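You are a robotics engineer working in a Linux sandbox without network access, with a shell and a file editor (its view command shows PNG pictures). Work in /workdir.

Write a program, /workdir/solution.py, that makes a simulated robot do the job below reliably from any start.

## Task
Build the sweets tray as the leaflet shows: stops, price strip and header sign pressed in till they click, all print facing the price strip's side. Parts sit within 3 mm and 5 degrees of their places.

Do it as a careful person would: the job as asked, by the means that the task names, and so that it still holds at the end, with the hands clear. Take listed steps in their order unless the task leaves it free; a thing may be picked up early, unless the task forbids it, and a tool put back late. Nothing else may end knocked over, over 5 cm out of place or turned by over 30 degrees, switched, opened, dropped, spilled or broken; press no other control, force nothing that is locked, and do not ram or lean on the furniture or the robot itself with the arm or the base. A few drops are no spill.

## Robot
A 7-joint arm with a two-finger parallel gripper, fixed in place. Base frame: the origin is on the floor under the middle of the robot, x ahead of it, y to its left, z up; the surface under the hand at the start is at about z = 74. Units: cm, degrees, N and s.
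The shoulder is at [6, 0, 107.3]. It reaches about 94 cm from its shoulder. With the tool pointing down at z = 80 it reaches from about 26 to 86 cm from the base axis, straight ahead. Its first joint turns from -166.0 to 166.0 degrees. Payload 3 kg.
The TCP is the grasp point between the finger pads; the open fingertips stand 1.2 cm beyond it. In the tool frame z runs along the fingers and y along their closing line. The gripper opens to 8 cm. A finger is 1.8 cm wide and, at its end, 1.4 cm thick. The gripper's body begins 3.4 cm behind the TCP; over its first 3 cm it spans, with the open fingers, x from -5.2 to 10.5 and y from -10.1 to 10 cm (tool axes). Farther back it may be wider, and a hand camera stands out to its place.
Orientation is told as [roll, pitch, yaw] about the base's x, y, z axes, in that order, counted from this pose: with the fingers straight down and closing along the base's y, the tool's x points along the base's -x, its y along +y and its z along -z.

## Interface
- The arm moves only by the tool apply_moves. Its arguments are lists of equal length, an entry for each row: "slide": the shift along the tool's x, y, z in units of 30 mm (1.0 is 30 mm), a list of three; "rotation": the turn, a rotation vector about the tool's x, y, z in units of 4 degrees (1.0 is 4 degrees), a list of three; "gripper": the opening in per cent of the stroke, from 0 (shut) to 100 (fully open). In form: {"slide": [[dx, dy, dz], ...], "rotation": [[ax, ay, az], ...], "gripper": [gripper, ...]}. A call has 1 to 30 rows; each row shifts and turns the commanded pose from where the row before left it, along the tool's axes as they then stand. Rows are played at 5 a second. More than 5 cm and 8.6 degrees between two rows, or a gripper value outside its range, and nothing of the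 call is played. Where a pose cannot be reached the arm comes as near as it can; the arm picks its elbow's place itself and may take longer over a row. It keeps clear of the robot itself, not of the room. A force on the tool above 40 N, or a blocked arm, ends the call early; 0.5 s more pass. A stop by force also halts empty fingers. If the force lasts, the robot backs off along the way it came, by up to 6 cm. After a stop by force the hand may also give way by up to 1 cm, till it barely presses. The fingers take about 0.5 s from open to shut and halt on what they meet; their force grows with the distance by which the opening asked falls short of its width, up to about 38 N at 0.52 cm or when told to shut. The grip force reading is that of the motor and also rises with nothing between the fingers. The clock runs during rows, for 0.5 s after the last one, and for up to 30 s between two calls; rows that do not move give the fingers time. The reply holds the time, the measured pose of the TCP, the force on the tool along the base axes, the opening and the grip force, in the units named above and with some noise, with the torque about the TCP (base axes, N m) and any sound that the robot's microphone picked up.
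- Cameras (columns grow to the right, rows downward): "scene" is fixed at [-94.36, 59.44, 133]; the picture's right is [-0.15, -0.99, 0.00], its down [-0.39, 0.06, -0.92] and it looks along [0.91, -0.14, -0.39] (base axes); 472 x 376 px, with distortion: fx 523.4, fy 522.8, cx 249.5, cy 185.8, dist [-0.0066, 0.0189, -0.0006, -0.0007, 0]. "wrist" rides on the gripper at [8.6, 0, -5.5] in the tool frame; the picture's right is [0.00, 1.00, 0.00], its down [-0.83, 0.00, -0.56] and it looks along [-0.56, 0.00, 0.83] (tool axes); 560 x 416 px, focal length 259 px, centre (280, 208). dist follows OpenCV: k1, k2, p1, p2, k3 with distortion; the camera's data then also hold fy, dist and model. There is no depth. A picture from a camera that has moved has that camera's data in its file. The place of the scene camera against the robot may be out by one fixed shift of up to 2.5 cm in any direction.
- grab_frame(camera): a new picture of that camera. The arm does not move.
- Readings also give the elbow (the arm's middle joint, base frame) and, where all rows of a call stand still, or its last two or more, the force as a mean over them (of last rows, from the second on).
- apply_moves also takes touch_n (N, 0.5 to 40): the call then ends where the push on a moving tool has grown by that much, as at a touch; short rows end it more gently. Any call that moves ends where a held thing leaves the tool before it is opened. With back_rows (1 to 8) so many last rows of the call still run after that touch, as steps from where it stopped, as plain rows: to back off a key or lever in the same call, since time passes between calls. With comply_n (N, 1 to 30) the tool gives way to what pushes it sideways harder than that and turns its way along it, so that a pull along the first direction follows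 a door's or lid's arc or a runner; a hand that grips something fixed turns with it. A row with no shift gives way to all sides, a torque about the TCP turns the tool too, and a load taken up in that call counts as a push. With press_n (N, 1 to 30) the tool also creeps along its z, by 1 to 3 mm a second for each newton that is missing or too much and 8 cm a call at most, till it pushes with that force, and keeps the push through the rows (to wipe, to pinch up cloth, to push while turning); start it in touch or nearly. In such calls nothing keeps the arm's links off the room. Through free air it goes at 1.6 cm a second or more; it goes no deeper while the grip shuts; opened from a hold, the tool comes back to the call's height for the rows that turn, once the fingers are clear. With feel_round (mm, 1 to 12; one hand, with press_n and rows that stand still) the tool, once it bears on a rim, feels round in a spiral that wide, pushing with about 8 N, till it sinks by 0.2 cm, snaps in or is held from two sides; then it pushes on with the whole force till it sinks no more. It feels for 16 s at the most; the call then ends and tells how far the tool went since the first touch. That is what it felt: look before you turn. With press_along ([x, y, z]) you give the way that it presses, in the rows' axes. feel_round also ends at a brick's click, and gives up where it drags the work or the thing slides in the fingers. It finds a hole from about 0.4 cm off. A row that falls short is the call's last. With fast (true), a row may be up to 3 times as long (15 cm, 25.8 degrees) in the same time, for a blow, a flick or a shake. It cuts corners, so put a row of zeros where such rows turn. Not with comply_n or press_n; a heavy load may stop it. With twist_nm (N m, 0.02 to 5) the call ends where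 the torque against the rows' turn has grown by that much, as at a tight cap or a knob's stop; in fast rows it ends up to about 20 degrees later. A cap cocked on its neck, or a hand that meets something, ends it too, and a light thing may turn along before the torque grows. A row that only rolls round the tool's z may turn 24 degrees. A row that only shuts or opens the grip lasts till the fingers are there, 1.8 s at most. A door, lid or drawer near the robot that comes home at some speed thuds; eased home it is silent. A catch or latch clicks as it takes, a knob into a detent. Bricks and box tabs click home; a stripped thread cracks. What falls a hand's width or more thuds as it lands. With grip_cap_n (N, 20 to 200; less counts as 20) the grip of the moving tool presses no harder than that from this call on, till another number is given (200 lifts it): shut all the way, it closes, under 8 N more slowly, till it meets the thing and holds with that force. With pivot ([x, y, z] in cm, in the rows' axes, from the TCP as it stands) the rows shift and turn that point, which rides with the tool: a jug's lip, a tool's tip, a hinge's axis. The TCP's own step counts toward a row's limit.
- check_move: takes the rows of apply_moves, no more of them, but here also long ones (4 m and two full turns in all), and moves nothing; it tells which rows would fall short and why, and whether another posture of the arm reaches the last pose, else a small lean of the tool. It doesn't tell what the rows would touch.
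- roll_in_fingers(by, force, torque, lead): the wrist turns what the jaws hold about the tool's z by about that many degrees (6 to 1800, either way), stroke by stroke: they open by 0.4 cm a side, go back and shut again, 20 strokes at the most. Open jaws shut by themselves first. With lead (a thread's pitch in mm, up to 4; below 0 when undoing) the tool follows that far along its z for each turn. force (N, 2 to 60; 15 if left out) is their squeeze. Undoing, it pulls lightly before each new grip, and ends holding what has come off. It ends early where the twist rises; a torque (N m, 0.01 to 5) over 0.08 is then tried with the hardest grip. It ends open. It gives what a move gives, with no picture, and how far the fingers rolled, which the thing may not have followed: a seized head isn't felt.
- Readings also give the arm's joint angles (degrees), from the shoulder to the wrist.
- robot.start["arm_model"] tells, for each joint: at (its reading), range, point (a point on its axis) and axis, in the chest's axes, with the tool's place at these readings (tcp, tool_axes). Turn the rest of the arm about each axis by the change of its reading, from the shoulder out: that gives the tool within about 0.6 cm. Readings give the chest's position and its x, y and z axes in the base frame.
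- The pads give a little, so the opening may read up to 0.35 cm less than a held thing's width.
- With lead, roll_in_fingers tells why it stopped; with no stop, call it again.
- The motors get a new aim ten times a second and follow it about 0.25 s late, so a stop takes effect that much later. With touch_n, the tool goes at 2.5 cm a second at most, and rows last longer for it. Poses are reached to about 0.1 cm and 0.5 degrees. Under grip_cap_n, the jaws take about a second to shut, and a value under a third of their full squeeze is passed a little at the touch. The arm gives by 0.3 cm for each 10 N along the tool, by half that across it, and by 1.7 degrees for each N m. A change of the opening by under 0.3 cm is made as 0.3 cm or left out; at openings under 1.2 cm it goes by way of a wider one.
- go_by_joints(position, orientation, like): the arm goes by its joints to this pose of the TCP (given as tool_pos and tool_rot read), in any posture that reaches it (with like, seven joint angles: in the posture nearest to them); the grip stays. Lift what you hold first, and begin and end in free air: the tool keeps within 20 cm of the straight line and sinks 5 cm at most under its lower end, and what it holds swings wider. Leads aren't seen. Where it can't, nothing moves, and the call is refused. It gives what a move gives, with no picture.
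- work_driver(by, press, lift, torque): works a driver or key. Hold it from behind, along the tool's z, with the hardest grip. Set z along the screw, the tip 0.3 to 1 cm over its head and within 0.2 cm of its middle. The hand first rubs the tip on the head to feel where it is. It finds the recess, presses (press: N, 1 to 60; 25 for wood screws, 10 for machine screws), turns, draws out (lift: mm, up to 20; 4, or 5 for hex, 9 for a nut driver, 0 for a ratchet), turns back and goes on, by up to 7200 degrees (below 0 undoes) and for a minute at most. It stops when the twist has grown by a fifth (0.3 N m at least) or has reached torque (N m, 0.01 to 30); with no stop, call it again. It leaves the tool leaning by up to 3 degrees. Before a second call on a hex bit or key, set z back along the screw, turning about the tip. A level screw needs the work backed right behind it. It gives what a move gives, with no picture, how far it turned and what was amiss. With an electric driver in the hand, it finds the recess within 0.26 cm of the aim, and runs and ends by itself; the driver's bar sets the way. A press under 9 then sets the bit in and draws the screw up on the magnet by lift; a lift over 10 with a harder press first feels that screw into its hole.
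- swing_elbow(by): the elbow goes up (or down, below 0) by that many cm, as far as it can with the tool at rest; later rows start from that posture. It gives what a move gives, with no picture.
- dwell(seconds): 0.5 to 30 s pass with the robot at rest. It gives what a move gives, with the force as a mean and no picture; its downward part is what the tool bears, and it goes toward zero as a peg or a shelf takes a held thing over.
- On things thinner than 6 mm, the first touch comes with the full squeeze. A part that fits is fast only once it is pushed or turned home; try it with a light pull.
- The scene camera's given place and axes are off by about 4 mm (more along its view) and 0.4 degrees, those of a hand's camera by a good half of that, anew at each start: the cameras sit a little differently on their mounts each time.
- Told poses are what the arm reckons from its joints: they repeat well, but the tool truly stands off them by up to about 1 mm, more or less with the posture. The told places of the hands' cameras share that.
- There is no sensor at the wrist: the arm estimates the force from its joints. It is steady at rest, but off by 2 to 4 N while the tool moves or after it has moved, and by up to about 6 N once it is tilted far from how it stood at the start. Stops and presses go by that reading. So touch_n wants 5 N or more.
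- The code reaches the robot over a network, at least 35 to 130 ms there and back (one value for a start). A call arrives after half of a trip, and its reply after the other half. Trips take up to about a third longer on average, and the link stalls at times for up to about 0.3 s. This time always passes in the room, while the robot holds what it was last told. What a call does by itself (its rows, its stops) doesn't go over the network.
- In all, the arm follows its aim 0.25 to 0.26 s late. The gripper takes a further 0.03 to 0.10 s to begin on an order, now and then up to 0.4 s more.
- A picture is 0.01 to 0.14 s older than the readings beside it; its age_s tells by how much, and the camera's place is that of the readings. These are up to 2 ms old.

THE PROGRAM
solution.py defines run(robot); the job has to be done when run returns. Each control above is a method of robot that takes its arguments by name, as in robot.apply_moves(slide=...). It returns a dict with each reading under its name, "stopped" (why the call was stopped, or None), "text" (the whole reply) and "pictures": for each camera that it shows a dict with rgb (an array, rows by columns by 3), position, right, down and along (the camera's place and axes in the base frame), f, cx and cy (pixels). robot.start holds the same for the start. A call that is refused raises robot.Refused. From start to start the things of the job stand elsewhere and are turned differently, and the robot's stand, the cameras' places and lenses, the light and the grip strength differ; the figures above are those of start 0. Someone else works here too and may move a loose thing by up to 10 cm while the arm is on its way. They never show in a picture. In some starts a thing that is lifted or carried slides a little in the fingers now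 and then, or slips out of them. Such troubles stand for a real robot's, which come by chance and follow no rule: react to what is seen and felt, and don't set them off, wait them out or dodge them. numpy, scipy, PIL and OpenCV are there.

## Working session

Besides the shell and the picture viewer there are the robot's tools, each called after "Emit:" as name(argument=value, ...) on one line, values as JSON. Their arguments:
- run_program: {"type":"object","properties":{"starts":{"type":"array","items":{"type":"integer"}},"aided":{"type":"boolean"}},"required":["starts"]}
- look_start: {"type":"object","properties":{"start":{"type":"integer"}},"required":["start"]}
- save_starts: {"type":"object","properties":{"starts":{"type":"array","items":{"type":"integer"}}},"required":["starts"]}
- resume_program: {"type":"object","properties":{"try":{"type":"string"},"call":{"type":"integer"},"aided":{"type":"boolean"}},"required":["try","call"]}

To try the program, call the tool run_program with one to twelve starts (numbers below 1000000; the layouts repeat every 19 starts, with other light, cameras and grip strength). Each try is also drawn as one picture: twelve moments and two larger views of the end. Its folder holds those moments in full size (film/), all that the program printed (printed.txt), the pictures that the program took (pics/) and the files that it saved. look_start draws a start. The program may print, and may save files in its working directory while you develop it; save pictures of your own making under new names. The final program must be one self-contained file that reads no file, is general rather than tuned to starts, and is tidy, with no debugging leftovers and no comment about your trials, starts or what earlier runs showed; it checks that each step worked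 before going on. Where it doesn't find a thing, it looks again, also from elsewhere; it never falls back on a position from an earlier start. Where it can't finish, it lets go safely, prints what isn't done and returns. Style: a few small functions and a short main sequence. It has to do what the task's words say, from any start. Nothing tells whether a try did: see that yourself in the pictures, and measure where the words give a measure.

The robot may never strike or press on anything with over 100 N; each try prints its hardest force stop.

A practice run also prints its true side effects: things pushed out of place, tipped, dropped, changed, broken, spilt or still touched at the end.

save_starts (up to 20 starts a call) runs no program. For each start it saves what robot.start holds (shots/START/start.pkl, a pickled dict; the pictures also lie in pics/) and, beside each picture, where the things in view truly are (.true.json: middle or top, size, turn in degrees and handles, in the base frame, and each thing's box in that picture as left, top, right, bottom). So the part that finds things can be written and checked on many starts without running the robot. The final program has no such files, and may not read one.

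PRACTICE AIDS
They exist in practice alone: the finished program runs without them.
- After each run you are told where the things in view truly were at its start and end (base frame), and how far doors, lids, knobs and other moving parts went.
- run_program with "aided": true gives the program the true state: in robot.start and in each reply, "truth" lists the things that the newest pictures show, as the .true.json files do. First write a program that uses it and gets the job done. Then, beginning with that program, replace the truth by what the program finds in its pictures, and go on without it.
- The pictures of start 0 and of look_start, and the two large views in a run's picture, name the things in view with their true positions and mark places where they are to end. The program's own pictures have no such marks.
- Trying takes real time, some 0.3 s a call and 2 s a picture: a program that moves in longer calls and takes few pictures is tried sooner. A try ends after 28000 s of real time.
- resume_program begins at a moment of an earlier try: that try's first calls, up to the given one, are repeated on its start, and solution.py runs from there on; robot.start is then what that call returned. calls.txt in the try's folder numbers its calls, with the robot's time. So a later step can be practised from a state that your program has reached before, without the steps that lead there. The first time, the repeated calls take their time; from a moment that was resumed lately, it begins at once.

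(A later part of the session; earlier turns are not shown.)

```bash
cd /workdir && cat src/a_geom.py src/b_view.py
```

```text
"""Builds the sweets tray: finds each part with the hand camera, plans a grip and sets it in.

Lengths are in cm and angles in degrees. A pose is a 4 x 4 matrix. A part's own frame has its
origin under its middle, z up and, once it is on the tray, -y towards the price strip.
"""
import collections
import contextlib
import functools
import itertools

import cv2
import numpy as np
from scipy.spatial import ConvexHull
from scipy.spatial.transform import Rotation

TABLE = 74.0
X, Y, Z = np.eye(3)


class Trouble(Exception):
    """A step did not work."""


class OutOfReach(Trouble):
    """The hand cannot get to a pose."""


# What a failed step raises; a picture that makes no sense can also break off a fit.
FAULTS = (Trouble, ValueError, LookupError, RuntimeError, cv2.error)


# ---------------------------------------------------------------- poses and convex solids

def shift(*offset):
    pose = np.eye(4)
    pose[:3, 3] = np.hstack(offset)
    return pose


def turn(axis, degrees=1.0):
    pose = np.eye(4)
    pose[:3, :3] = Rotation.from_rotvec(np.multiply(axis, degrees), degrees=True).as_matrix()
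    return pose


def inv(pose):
    return np.linalg.inv(pose)


def apply(pose, points):
    return points @ pose[:3, :3].T + pose[:3, 3]


def unit(vectors):
    return vectors / (np.linalg.norm(vectors, axis=-1, keepdims=True) + 1e-12)


def rotvec(poses):
    return Rotation.from_matrix(poses[..., :3, :3]).as_rotvec(degrees=True)


def about(point, motion):
    """The motion with its origin moved to a point."""
    return shift(point) @ motion @ shift(-point)


def apart(a, b):
    """Distance and angle between two poses."""
    return np.linalg.norm(a[:3, 3] - b[:3, 3]), np.linalg.norm(rotvec(inv(a) @ b))


def box(xs, ys, zs):
    return np.array(list(itertools.product(xs, ys, zs)), float)


def block(width, depth, z0, z1, x=0.0, y=0.0):
    return box((x - width / 2, x + width / 2), (y - depth / 2, y + depth / 2), (z0, z1))


def foot(width, depth, z0, z1, chamfer=0.22):
    """A block whose lower edges are chamfered."""
    return np.r_[block(width, depth, z0 + chamfer, z1),
                 block(width - 2 * chamfer, depth - 2 * chamfer, z0, z0)[::2]]


def panel(width, thickness, z0, z1, radius):
    """An upright plate with rounded top corners."""
    arc = [(width / 2 - radius * (1 - np.cos(a)), z1 - radius * (1 - np.sin(a)))
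           for a in np.radians([0, 30, 60, 90])]
    return np.array([[side * x, face * thickness / 2, z] for x, z in arc + [(width / 2, z0)]
                     for side in (-1, 1) for face in (-1, 1)])


def disc(radius, x, y, z, corners=10):
    angle = np.arange(corners) * 2 * np.pi / corners
    return np.c_[x + radius * np.cos(angle), y + radius * np.sin(angle), np.full(corners, z)]


def planes_of(corners):
    planes = ConvexHull(corners).equations
    return planes[np.unique(planes.round(4) + 0.0, axis=0, return_index=True)[1]]


def outside(planes, points):
    """How far each point lies outside a convex solid (below zero: inside)."""
    return (points @ planes[:, :3].T + planes[:, 3]).max(-1)


def edges_of(corners, planes):
    """The edges of a convex solid, each with its ends and the normals of its two faces."""
    on = np.abs(corners @ planes[:, :3].T + planes[:, 3]) < 1e-5
    for i, j in itertools.combinations(range(len(planes)), 2):
        shared = corners[on[:, i] & on[:, j]]
        if len(shared) > 1:
            along = shared @ np.cross(planes[i, :3], planes[j, :3])
            yield shared[along.argmin()], shared[along.argmax()], planes[i, :3], planes[j, :3]


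def spread(a, b, step):
    count = max(1, round(np.linalg.norm(b - a) / step))
    return a + (b - a) * ((np.arange(count) + 0.5) / count)[:, None]


def skin_of(corners, step):
    """Points all over a convex solid's faces, and their normals."""
    hull, random = ConvexHull(corners), np.random.default_rng(0)
    triangles = corners[hull.simplices]
    areas = np.linalg.norm(np.cross(*(triangles[:, 1:] - triangles[:, :1]).swapaxes(0, 1)), axis=1) / 2
    count = int(areas.sum() / step ** 2) + 1
    which = np.searchsorted(areas.cumsum(), (np.arange(count) + 0.5) / count * areas.sum())
    weights = random.dirichlet([1, 1, 1], count)
    return np.einsum("nk,nkd->nd", weights, triangles[which]), hull.equations[which, :3]


class Shape:
    """A union of convex solids, with outlines (corners, normal) of holes and prints on its faces."""

    def __init__(self, solids, outlines=(), step=0.35):
        self.solids, self.corners = solids, np.concatenate(solids)
        self.planes = [planes_of(solid) for solid in solids]
        self.low, self.high = self.corners.min(0), self.corners.max(0)
        self.middle, self.radius = (self.low + self.high) / 2, np.linalg.norm(self.high - self.low) / 2
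        lines = [edge for solid, planes in zip(solids, self.planes) for edge in edges_of(solid, planes)]
        lines += [(a, b, normal, normal) for corners, normal in outlines
                  for a, b in zip(corners, np.roll(corners, 1, 0))]
        self.edges = self.bare_edges(np.array([(point, unit(b - a), m, n) for a, b, m, n in lines
                                               for point in spread(a, b, step)]))
        skin, normals = map(np.concatenate, zip(*[skin_of(solid, step * 1.3) for solid in solids]))
        bare = self.distance(skin + 0.02 * normals) > 0
        self.skin, self.normals = skin[bare], normals[bare]
        self.cloud = np.r_[self.corners, self.edges[:, 0], self.skin[::3]]
        self.printed = np.zeros(len(self.skin), bool)
        for corners, _ in outlines:
            self.printed |= ((self.skin > corners.min(0) - 0.01) & (self.skin < corners.max(0) + 0.01)).all(1)

    def bare_edges(self, edges):
        """Leaves out the edge samples along which two solids join flush."""
        point, _, m, n = edges.swapaxes(0, 1)
        cosine = (m * n).sum(1, keepdims=True)
        probes = (0.02 * m - 0.03 * (n - cosine * m), 0.02 * n - 0.03 * (m - cosine * n), 0.02 * (m + n))
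        return edges[np.all([self.distance(point + probe) > 1e-6 for probe in probes], 0)]

    def distance(self, points):
        return np.min([outside(planes, points) for planes in self.planes], 0)

    def rests(self):
        """The poses in which it can stand or lie on z = 0, upright first."""
        hulls = [ConvexHull(solid) for solid in self.solids]
        centre = np.average([hull.points.mean(0) for hull in hulls], 0, [hull.volume for hull in hulls])
        planes, poses = planes_of(self.corners), []
        for plane in planes[np.argsort(planes[:, 2])]:
            pose = np.eye(4)
            pose[:3, :3] = Rotation.align_vectors([-Z], [plane[:3]])[0].as_matrix()
            pose = shift(0, 0, -plane[3]) @ pose
            corners, above = apply(pose, self.corners), apply(pose, centre)
            stand = ConvexHull(corners[corners[:, 2] < 1e-3, :2]).equations
            if -(stand @ np.r_[above[:2], 1]).max() > 0.035 * above[2]:
                poses.append(shift(-apply(pose, self.middle)[:2], 0) @ pose)
        return poses

    def entry(self, eye, rays, limit=np.inf):
        """After how many lengths of each ray from the eye it meets this shape, all in the shape's frame."""
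        reach = np.clip(rays @ (self.middle - eye) / (rays * rays).sum(1), 0, limit)
        near = np.linalg.norm(eye + rays * reach[:, None] - self.middle, axis=1) < self.radius
        entry = np.full(len(rays), np.inf)
        for planes in self.planes if near.any() else ():
            slope = planes[:, :3] @ rays[near].T + 1e-12
            cut = -(planes[:, :3] @ eye + planes[:, 3])[:, None] / slope
            first, last = np.where(slope < 0, cut, 0).max(0), np.where(slope > 0, cut, np.inf).min(0)
            entry[near] = np.minimum(entry[near], np.where(first < last, first, np.inf))
        return entry


# ---------------------------------------------------------------- the parts

LANES, WALLS, DECK = (-7.0, 0.0, 7.0), (-10.5, -3.5, 3.5, 10.5), 1.78
PIN_X, STRIP_Y, WIDE_Y, NARROW_Y, LANE_Y, STOP_Y, HEADER_Y = 11.9, -9.6, -6.15, 5.9, 0.4, -7.15, 9.1


def toothed(ys, floor, top, gaps):
    """A length of rail with gaps (middle, width) cut across it."""
    xs = sorted([-12.8, 12.8] + [x + side * width / 2 for x, width in gaps for side in (-1, 1)])
    return [box((-12.8, 12.8), ys, (0, floor))] + [box(xs[i:i + 2], ys, (floor, top))
                                                   for i in range(0, len(xs), 2)]


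def notched(y0, y1):
    return toothed((y0, y1), 0.72, 1.58, [(x, 2.5) for x in LANES] + [(x, 0.7) for x in WALLS])


def slotted(y0, y1, y, width, floor, top):
    walls = [box((-12.8, 12.8), ys, (0, top)) for ys in ((y0, y - 0.65), (y + 0.65, y1))]
    return walls + toothed((y - 0.65, y + 0.65), floor, top, [(x, width) for x in LANES])


def holes(y, top):
    return [(disc(0.35, x, y, z), normal) for x in (-PIN_X, PIN_X) for z, normal in ((top, Z), (0, -Z))]


def label(width, y, z0, z1):
    return [(box((-width / 2, width / 2), [y], (z0, z1))[[0, 1, 3, 2]], -Y)]


def base_shape():
    socket = [block(13.0, 0.45, DECK, DECK + 1.2, 0, HEADER_Y + y) for y in (-1.475, 1.475)]
    socket += [block(0.45, 2.5, DECK, DECK + 1.2, x, HEADER_Y) for x in (-6.275, 6.275)]
    pins = [np.concatenate([disc(r, x, y, DECK + z, 8) for r, z in ((0.3, 0), (0.3, 1.0), (0.13, 1.3))])
            for x in (-PIN_X, PIN_X) for y in (STRIP_Y, WIDE_Y + 1.05, NARROW_Y)]
    return Shape([block(26.94, 21.94, 0.33, DECK - 0.02)] + socket + pins, step=0.5)


def pusher_shape():
    coil = np.concatenate([disc(0.9, 4.36, 2.7, x, 12)[:, [2, 0, 1]] for x in (-0.8, 0.8)])
    band = box((-0.62, 0.62), (-5.82, 2.7), [1.7])[[0, 1, 3, 2]]
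    return Shape([foot(2.2, 8.9, 0, 0.87, 0.11), foot(2.4, 12.8, 0.87, 1.7, 0.15),
                  block(3.94, 0.52, 1.7, 5.76, 0, 3.0), coil], [(band, Z)])


SHAPES = {
    "base": base_shape(),
    "wide rail": Shape(notched(0.05, 2.05) + slotted(-2.05, 0.05, -1.0, 5.1, 0.5, 1.58), holes(1.05, 1.58)),
    "narrow rail": Shape(notched(-1.0, 1.0), holes(0, 1.58)),
    "pusher": pusher_shape(),
    "divider": Shape([foot(2.0, 8.9, 0, 0.8), foot(0.6, 12.8, 0.8, 1.8, 0.2),
                      panel(12.8, 0.3, 1.8, 6.18, 1.1)[:, [1, 0, 2]]]),
    "stop": Shape([foot(5.0, 1.2, 0, 1.4), panel(5.0, 0.33, 1.4, 4.6, 0.76)], step=0.25),
    "strip": Shape(slotted(-1.1, 1.1, 0, 4.7, 0.8, 1.78), holes(0, 1.78)),
    "tag": Shape([foot(4.6, 1.2, 0, 3.6)], label(4.14, -0.6, 0.95, 3.46), step=0.25),
    "header": Shape([foot(12, 2.4, 0, 1.4), block(11.95, 0.42, 1.4, 10.47)], label(11.25, -0.21, 5.85, 10.12)),
    "leaflet": Shape([apply(turn(X, -29), block(42.4, 0.3, 0.2, 32.4)), block(42.2, 18.6, 0, 0.3, 0, 9.5)], step=1.0),
    "carton": Shape([block(20, 14, 0, 9.7, 0, 7)], label(19.6, 0, 7.0, 9.5), step=0.8),
}


# ---------------------------------------------------------------- pictures

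FINGER = Shape([np.r_[box((-1.0, 1.0), (0.0, 1.5), (-0.6, 1.3)), box((-1.2, 1.2), (0.0, 2.8), (-2.0, -3.6))]])


class Thing:
    """A part on the table, in the hand or on the tray. The base carries riders, each in its seat."""

    def __init__(self, name, pose=None):
        self.name, self.kind, self.pose = name, "tag" if name.endswith("tag") else name, pose
        self.shape, self.riders, self.seated, self.clicked = SHAPES[self.kind], {}, None, False
        self.slides = 0

    @property
    def group(self):
        return [self, *self.riders]

    def put(self, pose):
        self.pose = pose
        for rider, seat in self.riders.items():
            rider.pose = pose @ seat

    @property
    def middle(self):
        return apply(self.pose, self.shape.middle)


class View:
    """A picture of the hand camera. mount corrects the camera's told place; wood is the tint of the table."""

    mount, wood = np.eye(4), None

    def __init__(self, picture, tool, opening):
        self.image = cv2.GaussianBlur(picture["rgb"].astype(np.float32), (0, 0), 0.6)
        self.focal, self.centre = picture["f"], np.array([picture["cx"], picture["cy"]]) - 0.5
        self.told = shift(picture["position"])
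        self.told[:3, :3] = Rotation.from_matrix(np.c_[picture["right"], picture["down"], picture["along"]]).as_matrix()
        self.hand = [(FINGER, tool @ turn(Z, angle) @ shift(0, opening / 2, 0)) for angle in (0, 180)]

    @property
    def pose(self):
        return self.told @ self.mount

    def paints(self):
        return sort_paints(self.image, self.wood)

    def project(self, points):
        local = apply(inv(self.pose), points)
        return local[..., :2] / np.maximum(local[..., 2:], 1e-3) * self.focal + self.centre

    def frames(self, pixels, border=4):
        return ((pixels > border) & (pixels < np.array(self.image.shape[1::-1]) - 1 - border)).all(-1)

    def cast(self, rays, things, limit=np.inf):
        """After how many lengths of each ray from the lens it meets each finger and each of the things."""
        return np.array([shape.entry((self.pose[:3, 3] - pose[:3, 3]) @ pose[:3, :3], rays @ pose[:3, :3], limit)
                         for shape, pose in self.hand + [(t.shape, t.pose) for t in things]])

    def sees(self, points, things):
        """Which points lie in the picture and are not hidden."""
        seen = self.frames(self.project(points))
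        if seen.any():
            seen[seen] = self.cast(points[seen] - self.pose[:3, 3], things, 1).min(0) > 1
        return seen

    def depths(self, things):
        """The depth of each finger and each of the things at every other pixel."""
        pixels = np.dstack(np.indices(self.image.shape[:2])[::-1, ::2, ::2])
        rays = np.dstack([(pixels - self.centre) / self.focal, np.ones(pixels.shape[:2])]) @ self.pose[:3, :3].T
        return self.cast(rays.reshape(-1, 3), things).reshape(-1, *rays.shape[:2])

    def covered(self, things, hand=False):
        """A mask of what these things, and perhaps the hand, cover in the picture."""
        mask = np.zeros(self.image.shape[:2], np.uint8)
        for shape, pose in [(t.shape, t.pose) for t in things] + self.hand * hand:
            for solid in shape.solids:
                points = apply(pose, solid)
                depth = apply(inv(self.pose), points)[:, 2:] - 1
                front = depth[:, 0] > 0
                if front.any():
                    a, b, da, db = points[front, None], points[~front], depth[front, None], depth[~front]
                    points = np.r_[points[front], (a + (b - a) * da / (da - db)).reshape(-1, 3)]
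                    cv2.fillConvexPoly(mask, cv2.convexHull(self.project(points).round().astype(np.int32)), 1)
        return cv2.dilate(mask, np.ones((3, 3))) > 0

    def edges(self, thing, scene):
        """Indices of the thing's edge samples that show as lines."""
        point, _, m, n = thing.shape.edges.swapaxes(0, 1)
        ray = apply(inv(thing.pose), self.pose[:3, 3]) - point
        front = np.array([(ray * m).sum(1), (ray * n).sum(1)]) > 0
        cosine = (m * n).sum(1)
        index = np.flatnonzero((front[0] != front[1]) | (front[0] & ((cosine < 0.3) | (cosine > 0.999))))
        return index[self.sees(apply(thing.pose, (point + 0.02 * (m + n))[index]), {thing, *scene})]

    def faces(self, thing, scene):
        """The points of the thing's skin that show, and their indices."""
        skin, normals = thing.shape.skin, thing.shape.normals
        facing = (unit(apply(inv(thing.pose), self.pose[:3, 3]) - skin) * normals).sum(1) > 0.2
        points = apply(thing.pose, (skin + 0.02 * normals)[facing])
        seen = self.sees(points, {thing, *scene})
        return points[seen], np.flatnonzero(facing)[seen]

    def measure(self, thing, index, reach):
        """Looks across edge samples for the nearest line, within reach cm.

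        Gives the points, how each moves across its edge in the picture, how far off the line is, and its contrast.
        """
        points = apply(thing.pose, thing.shape.edges[index, 0])
        along = thing.shape.edges[index, 1] @ thing.pose[:3, :3].T
        pixels = self.project(points)
        tangent = unit(self.project(points + 0.01 * along) - pixels)
        across = tangent[:, ::-1] * [-1, 1]
        slope = 100 * np.stack([((self.project(points + 0.01 * axis) - pixels) * across).sum(1)
                                for axis in (X, Y, Z)], 1)
        window = np.clip(reach * np.linalg.norm(slope, axis=1, keepdims=True), 1.5, 14)
        steps = np.arange(-np.ceil(window.max()) - 1, np.ceil(window.max()) + 1.1, 0.5)
        profile = sum(sample(self.image, (pixels + k * tangent)[:, None] + steps[:, None] * across[:, None],
                             cv2.INTER_CUBIC) for k in (-1, 0, 1)) / 3
        grain = np.sqrt(profile[:, 1:-1].mean(2).clip(0) / 100 + 0.2)
        contrast = np.linalg.norm(profile[:, 2:] - profile[:, :-2], axis=2) / grain
        before, here, after, steps = contrast[:, :-2], contrast[:, 1:-1], contrast[:, 2:], steps[2:-2]
        peaks = here * (here >= after) * (here > before) * (np.abs(steps) <= window)
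        best = np.arange(len(points)), (peaks.clip(None, 30) * np.exp(-1.4 * (steps / window) ** 2)).argmax(1)
        fine = (before - after)[best] / np.minimum((before - 2 * here + after)[best], -1e-6) / 4
        return points, slope, steps[best[1]] + fine.clip(-0.5, 0.5), peaks[best]


def sample(image, pixels, mode=cv2.INTER_LINEAR):
    return cv2.remap(image, pixels.astype(np.float32), None, mode, borderMode=cv2.BORDER_REPLICATE)


# How far a thing may give in a fit: along x, y, z (cm) and about them (degrees).
ON_TABLE = (1, 1, 0.01, 0.05, 0.05, 30)
NUDGED = (0.25, 0.25, 0.05, 0.1, 0.1, 3)
UNTURNED = (0.1, 0.1, 0.05, 0.05, 0.05, 0.01)
IN_HAND = (0.06, 0.04, 0.06, 0.3, 0.7, 0.3)
SLIPPED = (0.3, 0.04, 0.3, 0.3, 2.5, 0.3)
FREE = (0.5, 0.5, 0.5, 10, 10, 10)
ON_MOUNT = (0.5, 0.5, 0.5, 1, 1, 1)
# How far from an edge its line is looked for, round by round (cm).
REACHES = np.array([0.7, 0.5, 0.35, 0.25, 0.2, 0.15])


def align(things, views, scene, give, reaches=REACHES, frame=None, calibrate=False):
    """Moves the things (and, to calibrate, the camera on its mount) till their edges lie on the pictures' lines.

    They give along and about the axes of the frame, or else about their middles.
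    """
    frames = [shift(thing.middle) if frame is None else frame for thing in things]
    gives = np.array([give] * len(things) + [ON_MOUNT if calibrate else [1e-6] * 6])
    prior = np.diag(np.c_[gives[:, :3], np.radians(gives[:, 3:])].ravel() ** -2)
    moved = np.zeros(gives.size)
    for count, reach in enumerate(reaches):
        if count % 3 == 0:
            shown = [(k, part, view, view.edges(part, scene + thing.group))
                     for k, thing in enumerate(things) for part in thing.group for view in views]
        normal, pull = prior.copy(), -prior @ moved
        for k, part, view, index in shown:
            if len(index) > 3:
                points, slope, offset, contrast = view.measure(part, index, reach)
                rows = np.hstack([sign * motion @ axes[:3, :3] for sign, axes in ((1, frames[k]), (-1, view.pose))
                                  for motion in (slope, np.cross(points - axes[:3, 3], slope))])
                scale = np.maximum(0.6, 0.5 * reach * np.linalg.norm(slope, axis=1))
                weights = (contrast / 15).clip(0, 1) ** 2 / (1 + (offset / scale) ** 2) / 4
                columns = np.r_[6 * k:6 * k + 6, -6:0]
                normal[np.ix_(columns, columns)] += (rows.T * weights) @ rows
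                pull[columns] += (rows.T * weights) @ offset
        step = np.linalg.solve(normal, pull)
        moved += step
        changes = [shift(change[:3]) @ turn(np.degrees(change[3:])) for change in step.reshape(-1, 6)]
        for thing, axes, change in zip(things, frames, changes):
            thing.put(axes @ change @ inv(axes) @ thing.pose)
        View.mount = View.mount @ changes[-1]
```

```bash
cd /workdir && cat src/b_wfind.py
```

```text
# ---------------------------------------------------------------- finding things

# Hues as (log red/green, log blue/green) against the table top, and the brightness bands of the greys.
HUES = [("wood", 0, 0), ("plain", -0.12, 0.22), ("blue", -0.35, 0.58), ("teal", -0.65, 0.27),
        ("green", -0.45, -0.14), ("green", -0.8, -0.28), ("yellow", 0.05, -0.5), ("yellow", 0.08, -1.2),
        ("orange", 0.32, -0.06), ("orange", 0.5, -0.45), ("orange", 0.68, -0.9), ("red", 0.7, 0.25),
        ("red", 1.2, 0.3), ("purple", 0.12, 0.8)]
GREYS = {"white": (-0.55, 9), "grey": (-1.1, 0.2), "black": (-9, -0.35)}
PAINTS = {"base": "white", "leaflet": "white", "header": "purple", "strip": "red", "narrow rail": "black",
          "wide rail": "grey", "pusher": "orange", "carton": "orange", "stop": "teal", "yellow tag": "yellow",
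          "green tag": "green", "blue tag": "blue", "divider": "white"}
COUNTS = {"pusher": 3, "stop": 3, "divider": 4}
# Where a thing shows its paint, if not all over.
PATCHES = {"leaflet": Shape([block(42, 2, 0, 0.5, 0, 1.3)], step=0.8), "carton": Shape([block(20, 0.4, 7, 9.5)])}
CELL, CORNER, GRID = 0.5, np.array([-30.0, -90.0]), (300, 400)
POINTS = np.moveaxis(np.indices(GRID), 0, -1) * CELL + CORNER
SIDES = np.float32(unit(np.random.default_rng(0).normal(size=(600, 3))))


def tints(image):
    logs = np.log(image.clip(0) + 8)
    return np.stack([logs[..., 0] - logs[..., 1], logs[..., 2] - logs[..., 1], logs.mean(-1)], -1)


def table_tint(views):
    """The tint of the wooden top, against which all colours are judged."""
    pixels, tint = np.concatenate([tints(view.image[::4, ::4]).reshape(-1, 3) for view in views]), [0.17, -0.3]
    for _ in range(4):
        tint = np.median(pixels[np.linalg.norm(pixels[:, :2] - tint[:2], axis=1) < 0.1], 0)
    return tint


def sort_paints(image, wood):
    """A mask of the picture for each paint."""
    red, blue, light = np.moveaxis(tints(image) - wood, -1, 0)
    nearest = np.argmin([(red - a) ** 2 + (blue - b) ** 2 for _, a, b in HUES], 0)
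    masks = {name: np.isin(nearest, [k for k, hue in enumerate(HUES) if hue[0] == name]) for name, _, _ in HUES}
    # In dim light a white face takes on much of the table's hue.
    pale = masks["wood"] & (0.88 * blue - 0.48 * red > 0.118 + 0.11 * light.clip(-0.45))
    masks["plain"], masks["wood"] = masks["plain"] | pale, masks["wood"] & ~pale
    masks.update({name: masks["plain"] & (light > low) & (light < high) for name, (low, high) in GREYS.items()})
    masks["black"] |= masks["wood"] & (light < -0.9)
    masks["any"] = masks["black"] | ~masks["wood"]
    return masks


def cells_of(points):
    index = ((points[..., :2] - CORNER) / CELL).round().astype(int).clip(0, np.array(GRID) - 1)
    return index[..., 0], index[..., 1]


def explained(view, paint, known):
    """A mask of the picture where the hand or a known thing may account for that paint."""
    return view.covered([t for t in known if paint in (PAINTS[t.name], "any", *GREYS)], hand=True)


def votes(views, paint, known, heights):
    """For each cell over the table, the share of the pictures in which it lies before that paint."""
    tally = np.zeros((len(heights), *GRID, 2), np.float32)
    for view in views:
        taken = explained(view, paint, known)
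        hit = view.paints[paint] & ~taken
        counts = np.dstack([hit, hit | ~(taken | view.covered(known))]).astype(np.float32)
        lens = np.c_[[view.focal, 0, 0], [0, view.focal, 0], np.r_[view.centre, 1]] @ inv(view.pose)[:3]
        for layer, height in zip(tally, heights):
            plane = np.array([[0, CELL, CORNER[0]], [CELL, 0, CORNER[1]], [0, 0, TABLE + height], [0, 0, 1]])
            layer += cv2.warpPerspective(counts, lens @ plane, GRID[::-1],
                                         flags=cv2.INTER_LINEAR | cv2.WARP_INVERSE_MAP)
    return tally[..., 0] / (tally[..., 1] + 0.4)


def table_top(views):
    """A mask of the cells that lie on the table."""
    wood = cv2.morphologyEx((votes(views, "wood", [], [0])[0] > 0.55).astype(np.uint8), cv2.MORPH_OPEN, np.ones((7, 7)))
    outlines = cv2.findContours(wood, cv2.RETR_EXTERNAL, cv2.CHAIN_APPROX_SIMPLE)[0]
    corners = np.concatenate([outline for outline in outlines if cv2.contourArea(outline) > 600])
    return cv2.fillConvexPoly(np.zeros(GRID, np.uint8), cv2.convexHull(corners), 1) > 0


def stencil(shape, rest):
    """Points of a resting shape that should show its paint, points round it that should not, and their weights.

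    The points round it lie below the table: they are looked up in a last layer, the least vote of each column.
    """
    random = np.random.default_rng(0)
    point, _, m, n = shape.edges.swapaxes(0, 1)
    inner = np.r_[point - 0.2 * unit(m + n), (shape.skin - 0.15 * shape.normals)[~shape.printed][::4]]
    inner = random.choice(apply(rest, inner[shape.distance(inner) < 0]), 160)
    wide = (apply(rest, shape.corners)[:, None] * [1, 1, 0] + disc(1.0, 0, 0, -CELL, 8)).reshape(-1, 3)
    ring = wide[ConvexHull(wide[:, :2]).vertices]
    outer = np.concatenate([spread(a, b, 0.3) for a, b in zip(ring, np.roll(ring, 1, 0))])
    return np.r_[inner, random.choice(outer, 100)], np.repeat([1 / 160, -0.7 / 100], [160, 100])


def rate(volume, points, weights, cells, yaws):
    """How well the stencil matches at each yaw in each of the cells."""
    layer = np.floor(points[:, 2] / CELL).astype(int) % len(volume)
    scores = []
    for yaw in yaws:
        x, y = (apply(turn(Z, yaw), points)[:, :2] / CELL).round().astype(int).T
        index = (cells @ [GRID[1], 1])[:, None] + (layer * GRID[0] + x) * GRID[1] + y
        scores.append(volume.take(index, mode="clip") @ weights)
    return np.array(scores)


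def peaks(volume, shape, rest):
    """The likeliest places of a resting shape in the votes, as (score, pose), each up to four ways round."""
    points, weights = stencil(shape, rest)
    stride = 1 if shape.radius < 15 else 2
    cells = np.argwhere(cv2.dilate(volume[:-1].max(0), np.ones((3, 3)))[::stride, ::stride] > 0.4) * stride
    rough, found = rate(volume, points[::2], weights[::2], cells, range(0, 360, 9)).max(0), []
    for _ in range(4):
        if len(cells) and rough.max() > 0.2:
            best = cells[rough.argmax()]
            rough[np.linalg.norm(cells - best, axis=1) < 8] = 0
            near, yaws = best + box(range(-5, 6), range(-5, 6), [0])[:, :2].astype(int), np.arange(0, 360, 2)
            scores = rate(volume, points, weights, near, yaws)
            left = scores.max(1)
            while left.max() > 0.75 * scores.max() > 0:
                k = left.argmax()
                spot = CORNER + CELL * near[scores[k].argmax()]
                found.append((left[k], shift(spot, TABLE) @ turn(Z, yaws[k]) @ rest))
                left[np.abs((yaws - yaws[k] + 180) % 360 - 180) < 70] = -1
    return found


def resting_guesses(thing, views, known, area):
    """Likely poses of a thing that stands on the table or, if it is a stop, lies there."""
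    patch = PATCHES.get(thing.name, thing.shape)
    rests = [np.eye(4)] + [rest for rest in patch.rests if thing.kind == "stop" and rest[2, 1] > 0.9]
    heights = np.arange(CELL / 2, patch.high[2] + 1, CELL)
    volume = votes(views, "any" if thing.riders else PAINTS[thing.name], known, heights)
    volume = np.concatenate([volume * area, volume.min(0, keepdims=True)])
    found = sorted((peak for rest in rests for peak in peaks(volume, patch, rest)), key=lambda peak: -peak[0])
    return [pose for score, pose in found[:24] if score > 0.75 * found[0][0]]


def passes_for(other, paint):
    """Whether a known thing may look as if it had that paint."""
    pair = {PAINTS[other.name], paint}
    return len(pair) == 1 or pair in ({"white", "grey"}, {"grey", "black"}) and other.name != "base"


def strange_lines(view, known):
    """The lines in a picture that are no edges of known things, blurred, each as a vector at twice its angle."""
    found = cv2.Canny(view.image.astype(np.uint8), 22, 40, L2gradient=True) > 0
    own = np.zeros(found.shape, np.uint8)
    for thing in known:
        points = apply(thing.pose, thing.shape.edges[view.edges(thing, known), 0])
        own[tuple(view.project(points).round().astype(int).T[::-1])] = 1
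    slope = sum(cv2.Sobel(view.image, cv2.CV_32F, *order) * part for order, part in (((0, 1), 1), ((1, 0), -1j)))
    lines = (slope ** 2).sum(-1)
    lines = unit(np.dstack([lines.real, lines.imag])) * (found & (cv2.dilate(own, np.ones((5, 5))) == 0))[..., None]
    return sum(width * cv2.GaussianBlur(lines, (0, 0), width) for width in (1.5, 4))


class Clues:
    """What a picture shows that the known things do not account for: a paint, and lines."""

    def __init__(self, view, paint, known):
        depths = view.depths(known)
        alike = np.array([True, True] + [passes_for(other, paint) for other in known])
        taken = cv2.dilate((alike[depths.argmin(0)] & (depths.min(0) < np.inf)).astype(np.uint8), np.ones((3, 3)))
        shown = cv2.blur(view.paints[paint].astype(np.float32), (3, 3))[::2, ::2]
        maps = np.dstack([shown * (2 - taken) - 1, strange_lines(view, known)[::2, ::2], depths.min(0) + 0.3])
        self.maps = np.pad(maps, ((1, 1), (1, 1), (0, 0))).astype(np.float32)
        self.eye, self.focal, self.centre = (np.float32(value) for value in (view.pose, view.focal, view.centre))

    def read(self, points):
        """Where the points lie in the picture; and if they are not hidden, the paint (-1 to 1) and the line there."""
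        local = (points - self.eye[:3, 3]) @ self.eye[:3, :3]
        pixels = (local[..., :2] / local[..., 2:].clip(1) * self.focal + self.centre) / 2 + 1.5
        values = self.maps[tuple(pixels[..., 1 - k].astype(int).clip(0, self.maps.shape[k] - 1) for k in (0, 1))]
        values *= local[..., 2:] < values[..., 3:]
        return pixels[..., 0] + 1j * pixels[..., 1], values[..., 0], values[..., 1] + 1j * values[..., 2]


@functools.cache
def probes(shape):
    """Points about a shape's middle, on its skin and in pairs along its edges, and how each shows from the SIDES."""
    random = np.random.default_rng(0)
    index = random.choice(np.flatnonzero(~shape.printed), 70)
    point, along, m, n = random.choice(shape.edges, 90).swapaxes(0, 1)
    skin, point = shape.skin[index] + 0.02 * shape.normals[index], point + 0.02 * (m + n)
    bare_skin, bare_edges = (np.array([shape.entry(eye, points - eye, 1) > 1 for eye in shape.middle + 30 * SIDES])
                             for points in (skin, point))
    fronts = (SIDES @ m.T > 0).astype(int) + (SIDES @ n.T > 0)
    return ([np.float32(points - shape.middle) for points in (skin, point, point + 0.2 * along)],
            bare_skin * (SIDES @ shape.normals[index].T).clip(0),
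            bare_edges & ((fronts == 1) | (fronts == 2) & ((m * n).sum(1) < 0.3)))


def accounted(shape, clues, turns, middles):
    """For many turns and middles of a shape, how much of the paint and of the lines each accounts for."""
    (points, faces, edges), axes, middles = probes(shape), np.float32(turns.as_matrix()), np.float32(middles)
    skin, starts, ends = (some @ axes.swapaxes(1, 2) + middles[:, None] for some in points)
    total = -len(clues) * (skin[..., 2] < TABLE - 0.2).sum(1).astype(float)
    for clue in clues:
        side = (np.einsum("nd,ndk->nk", clue.eye[:3, 3] - middles, axes) @ SIDES.T).argmax(1)
        (start, _, lines), end = clue.read(starts), clue.read(ends)[0]
        along = (lines * np.conj(end - start) ** 2).real / (np.abs(end - start) ** 2 + 0.05)
        total += (faces[side] * clue.read(skin)[1]).sum(1) + 1.5 * (edges[side] * along).sum(1)
    return total


def nimble(shape):
    """The turns about a shape's axes, in radians, that move its ends by some 3 cm."""
    return 6 / np.hypot(*(np.roll(shape.high - shape.low, k) for k in (1, 2)))


def scatter(shape, clues, area, hints, random, count=12000):
    """Random turns and middles: anyhow where the paint shows, and about the hints."""
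    spots = np.c_[random.choice(POINTS[area], 30 * count), TABLE + 11 * random.random(30 * count) ** 1.5]
    weights = np.exp(24 * sum(clue.read(spots)[1] for clue in clues) / np.clip(len(clues), 4, 7))
    turns, middles = [random.normal(size=(count, 4))], [random.choice(spots, count, p=weights / weights.sum())]
    for hint in hints:
        twist, slip = random.normal(size=(2, count // len(hints), 3)) * random.random((2, count // len(hints), 3))
        turns.append((Rotation.from_matrix(hint[:3, :3]) * Rotation.from_rotvec(twist * nimble(shape))).as_quat())
        middles.append(apply(hint, shape.middle) + slip * (3, 3, 2))
    return Rotation.from_quat(np.concatenate(turns)), np.concatenate(middles)


def tumbled_guesses(thing, views, known, area, hints):
    """Likely poses of a part that may lie anyhow: random ones, bred till they account for what the pictures show."""
    shape, random = thing.shape, np.random.default_rng(int(views[0].image.sum()))
    clues = [Clues(view, PAINTS[thing.name], known) for view in views]
    turns, middles = scatter(shape, clues, area, hints, random)
    best = np.argsort(-accounted(shape, clues, turns, middles))[:160]
    turns, middles = turns[best], middles[best]
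    for scale in np.geomspace(1.5, 0.12, 14):
        parent = np.repeat(np.arange(len(middles)), 30)
        noise = random.normal(size=(len(parent), 6)) * (random.random((len(parent), 6)) < 0.5) * scale
        noise[::30] = 0
        middles = middles[parent] + turns[parent].apply(noise[:, :3])
        turns = turns[parent] * Rotation.from_rotvec(noise[:, 3:] * nimble(shape) / 3)
        scores = accounted(shape, clues, turns, middles).reshape(-1, 30)
        best = (30 * np.arange(len(scores)) + scores.argmax(1))[np.argsort(-scores.max(1))[:int(0.88 * len(scores))]]
        turns, middles = turns[best], middles[best]
    poses = []
    for rotation, middle in zip(turns, middles):
        pose = shift(middle) @ turn(rotation.as_rotvec(degrees=True)) @ shift(-shape.middle)
        if all(np.greater(apart(pose, other), (0.8, 12)).any() for other in poses):
            poses.append(pose)
    return poses[:14]


def flips(shape, pose):
    """The pose turned half round each of the shape's axes."""
    return [pose @ about(shape.middle, turn(axis, 180)) for axis in (X, Y, Z)]


def evidence(thing, views, scene):
    """The shares of the thing's faces and edges that the pictures bear out, and of the edges that match to a pixel.

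    For the second share the edges are judged for each of the thing's axes apart, and the worst counts.
    """
    painted, exact, lines, scene = [[0]], [[0]], np.zeros((2, 3)), scene + thing.group
    for view, part in itertools.product(views, thing.group):
        index = view.edges(part, scene)
        points, faces = view.faces(part, scene)
        if len(index) > 3 and len(faces) > 3:
            column, row = view.project(points).round().astype(int).T
            own, shaded = (view.paints[paint][row, column] for paint in (PAINTS[part.name], "black"))
            painted.append(np.where(shaded & ~own, 0.5, own != part.shape.printed[faces]))
            _, slope, offset, contrast = view.measure(part, index, 0.25)
            slack = np.maximum(0.8, 0.08 * np.linalg.norm(slope, axis=1))
            match, close = ((contrast / 10).clip(0, 1) * np.exp(-0.5 * (offset / width) ** 2) for width in (slack, 0.9))
            lines += np.array([match, np.ones(len(match))]) @ (unit(slope) @ thing.pose[:3, :3]) ** 2
            exact.append(close)
    by_axis = (lines[0] + lines[0].sum() / (lines[1].sum() + 1)) / (lines[1] + 1)
    return np.concatenate(painted).mean(), by_axis.min(), np.concatenate(exact).mean()


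def stands_out(thing, views, scene):
    """The share of the pixels round the thing that are not of its paint."""
    rim = []
    for view in views:
        inner = cv2.dilate(view.covered(thing.group).astype(np.uint8), np.ones((3, 3)))
        ring = (cv2.dilate(inner, np.ones((7, 7))) > inner) & ~explained(view, PAINTS[thing.name], scene)
        rim.append(~view.paints[PAINTS[thing.name]][ring])
    return np.concatenate(rim + [[False, True]]).mean()


def showing(thing, view, scene):
    """How well a picture shows the thing: the share of it in plain sight, less with distance."""
    share = np.mean([len(view.edges(part, scene)) / len(part.shape.edges) for part in thing.group[:3]])
    return share * 30 / max(20, np.linalg.norm(view.pose[:3, 3] - thing.middle))


Fit = collections.namedtuple("Fit", "score paint edges exact pose")


def fit(thing, pose, views, scene, give, reaches=REACHES, frame=None):
    """Tries the thing in a pose: aligns it to the pictures that show it best, and judges the outcome."""
    before = pose if thing.pose is None else thing.pose
    thing.put(pose)
    if len(views) > 5:
        views = sorted(views, key=lambda view: -showing(thing, view, scene))[:5]
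    align([thing], views, scene, give, reaches, frame)
    paint, edges, exact = evidence(thing, views, scene)
    outcome = Fit(paint + edges + stands_out(thing, views, scene), paint, edges, exact, thing.pose)
    thing.put(before)
    return outcome


def best_of(fits):
    return max(fits, key=lambda outcome: outcome.score, default=None)


def borne_out(outcome):
    return outcome.paint + outcome.edges > 1.0 and outcome.edges > 0.45


def gap_to(things, shape, pose):
    """How far a shape in this pose stays from the things (below zero: it reaches into one)."""
    return min([t.shape.distance(apply(inv(t.pose) @ pose, shape.cloud)).min() for t in things], default=99)


def gap_to_table(shape, pose):
    return apply(pose, shape.corners)[:, 2].min() - TABLE


def settled(shape, pose):
    """The nearest pose in which the shape rests on the bare table."""
    rest = max(shape.rests, key=lambda rest: rest[2, :3] @ pose[2, :3])
    level = turn(Rotation.align_vectors([Z], [pose[:3, :3] @ rest[2, :3]])[0].as_rotvec(degrees=True))
    pose = about(apply(pose, shape.middle), level) @ pose
    return shift(0, 0, -gap_to_table(shape, pose)) @ pose


def detect(thing, views, known, area, hints=None):
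    """Looks in an area for the thing, apart from the known ones. Gives its best fit, or None.

    With hints, a list of poses that are worth a try, it may lie anyhow.
    """
    reaches = REACHES * (2.6 if thing.name in PATCHES or thing.riders else 1.3)
    fits = [fit(thing, pose, views, known, ON_TABLE, reaches) for pose in resting_guesses(thing, views, known, area)]
    if hints is not None:
        fits += [fit(thing, pose, views, known, NUDGED) for pose in hints]
        guesses = hints + tumbled_guesses(thing, views, known, area, hints)
        free = [fit(thing, pose, views, known, FREE) for pose in guesses]
        free = [fit(thing, f.pose, views, known, FREE) for f in sorted(free, key=lambda f: -f.score)[:5]]
        free += [fit(thing, pose, views, known, FREE) for pose in flips(thing.shape, best_of(free).pose)]
        for outcome in free:
            flat = settled(thing.shape, outcome.pose)
            if np.less(apart(flat, outcome.pose), (1.0, 15)).all():
                fits.append(fit(thing, flat, views, known, ON_TABLE))
            if gap_to_table(thing.shape, outcome.pose) > -0.4:
                propped = gap_to(known, thing.shape, outcome.pose) < 0.6
                fits.append(outcome._replace(score=outcome.score - (0.1 if propped else 0.25)))
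        fits = [outcome for outcome in fits if gap_to(known, thing.shape, outcome.pose) > -0.4]
    best = best_of(f for f in fits if thing.name in PATCHES or f.paint > 0.55 and f.edges > 0.22)
    log('  detect', thing.name, len(fits), best and np.array(best[:3]))  #dev
    return best
```

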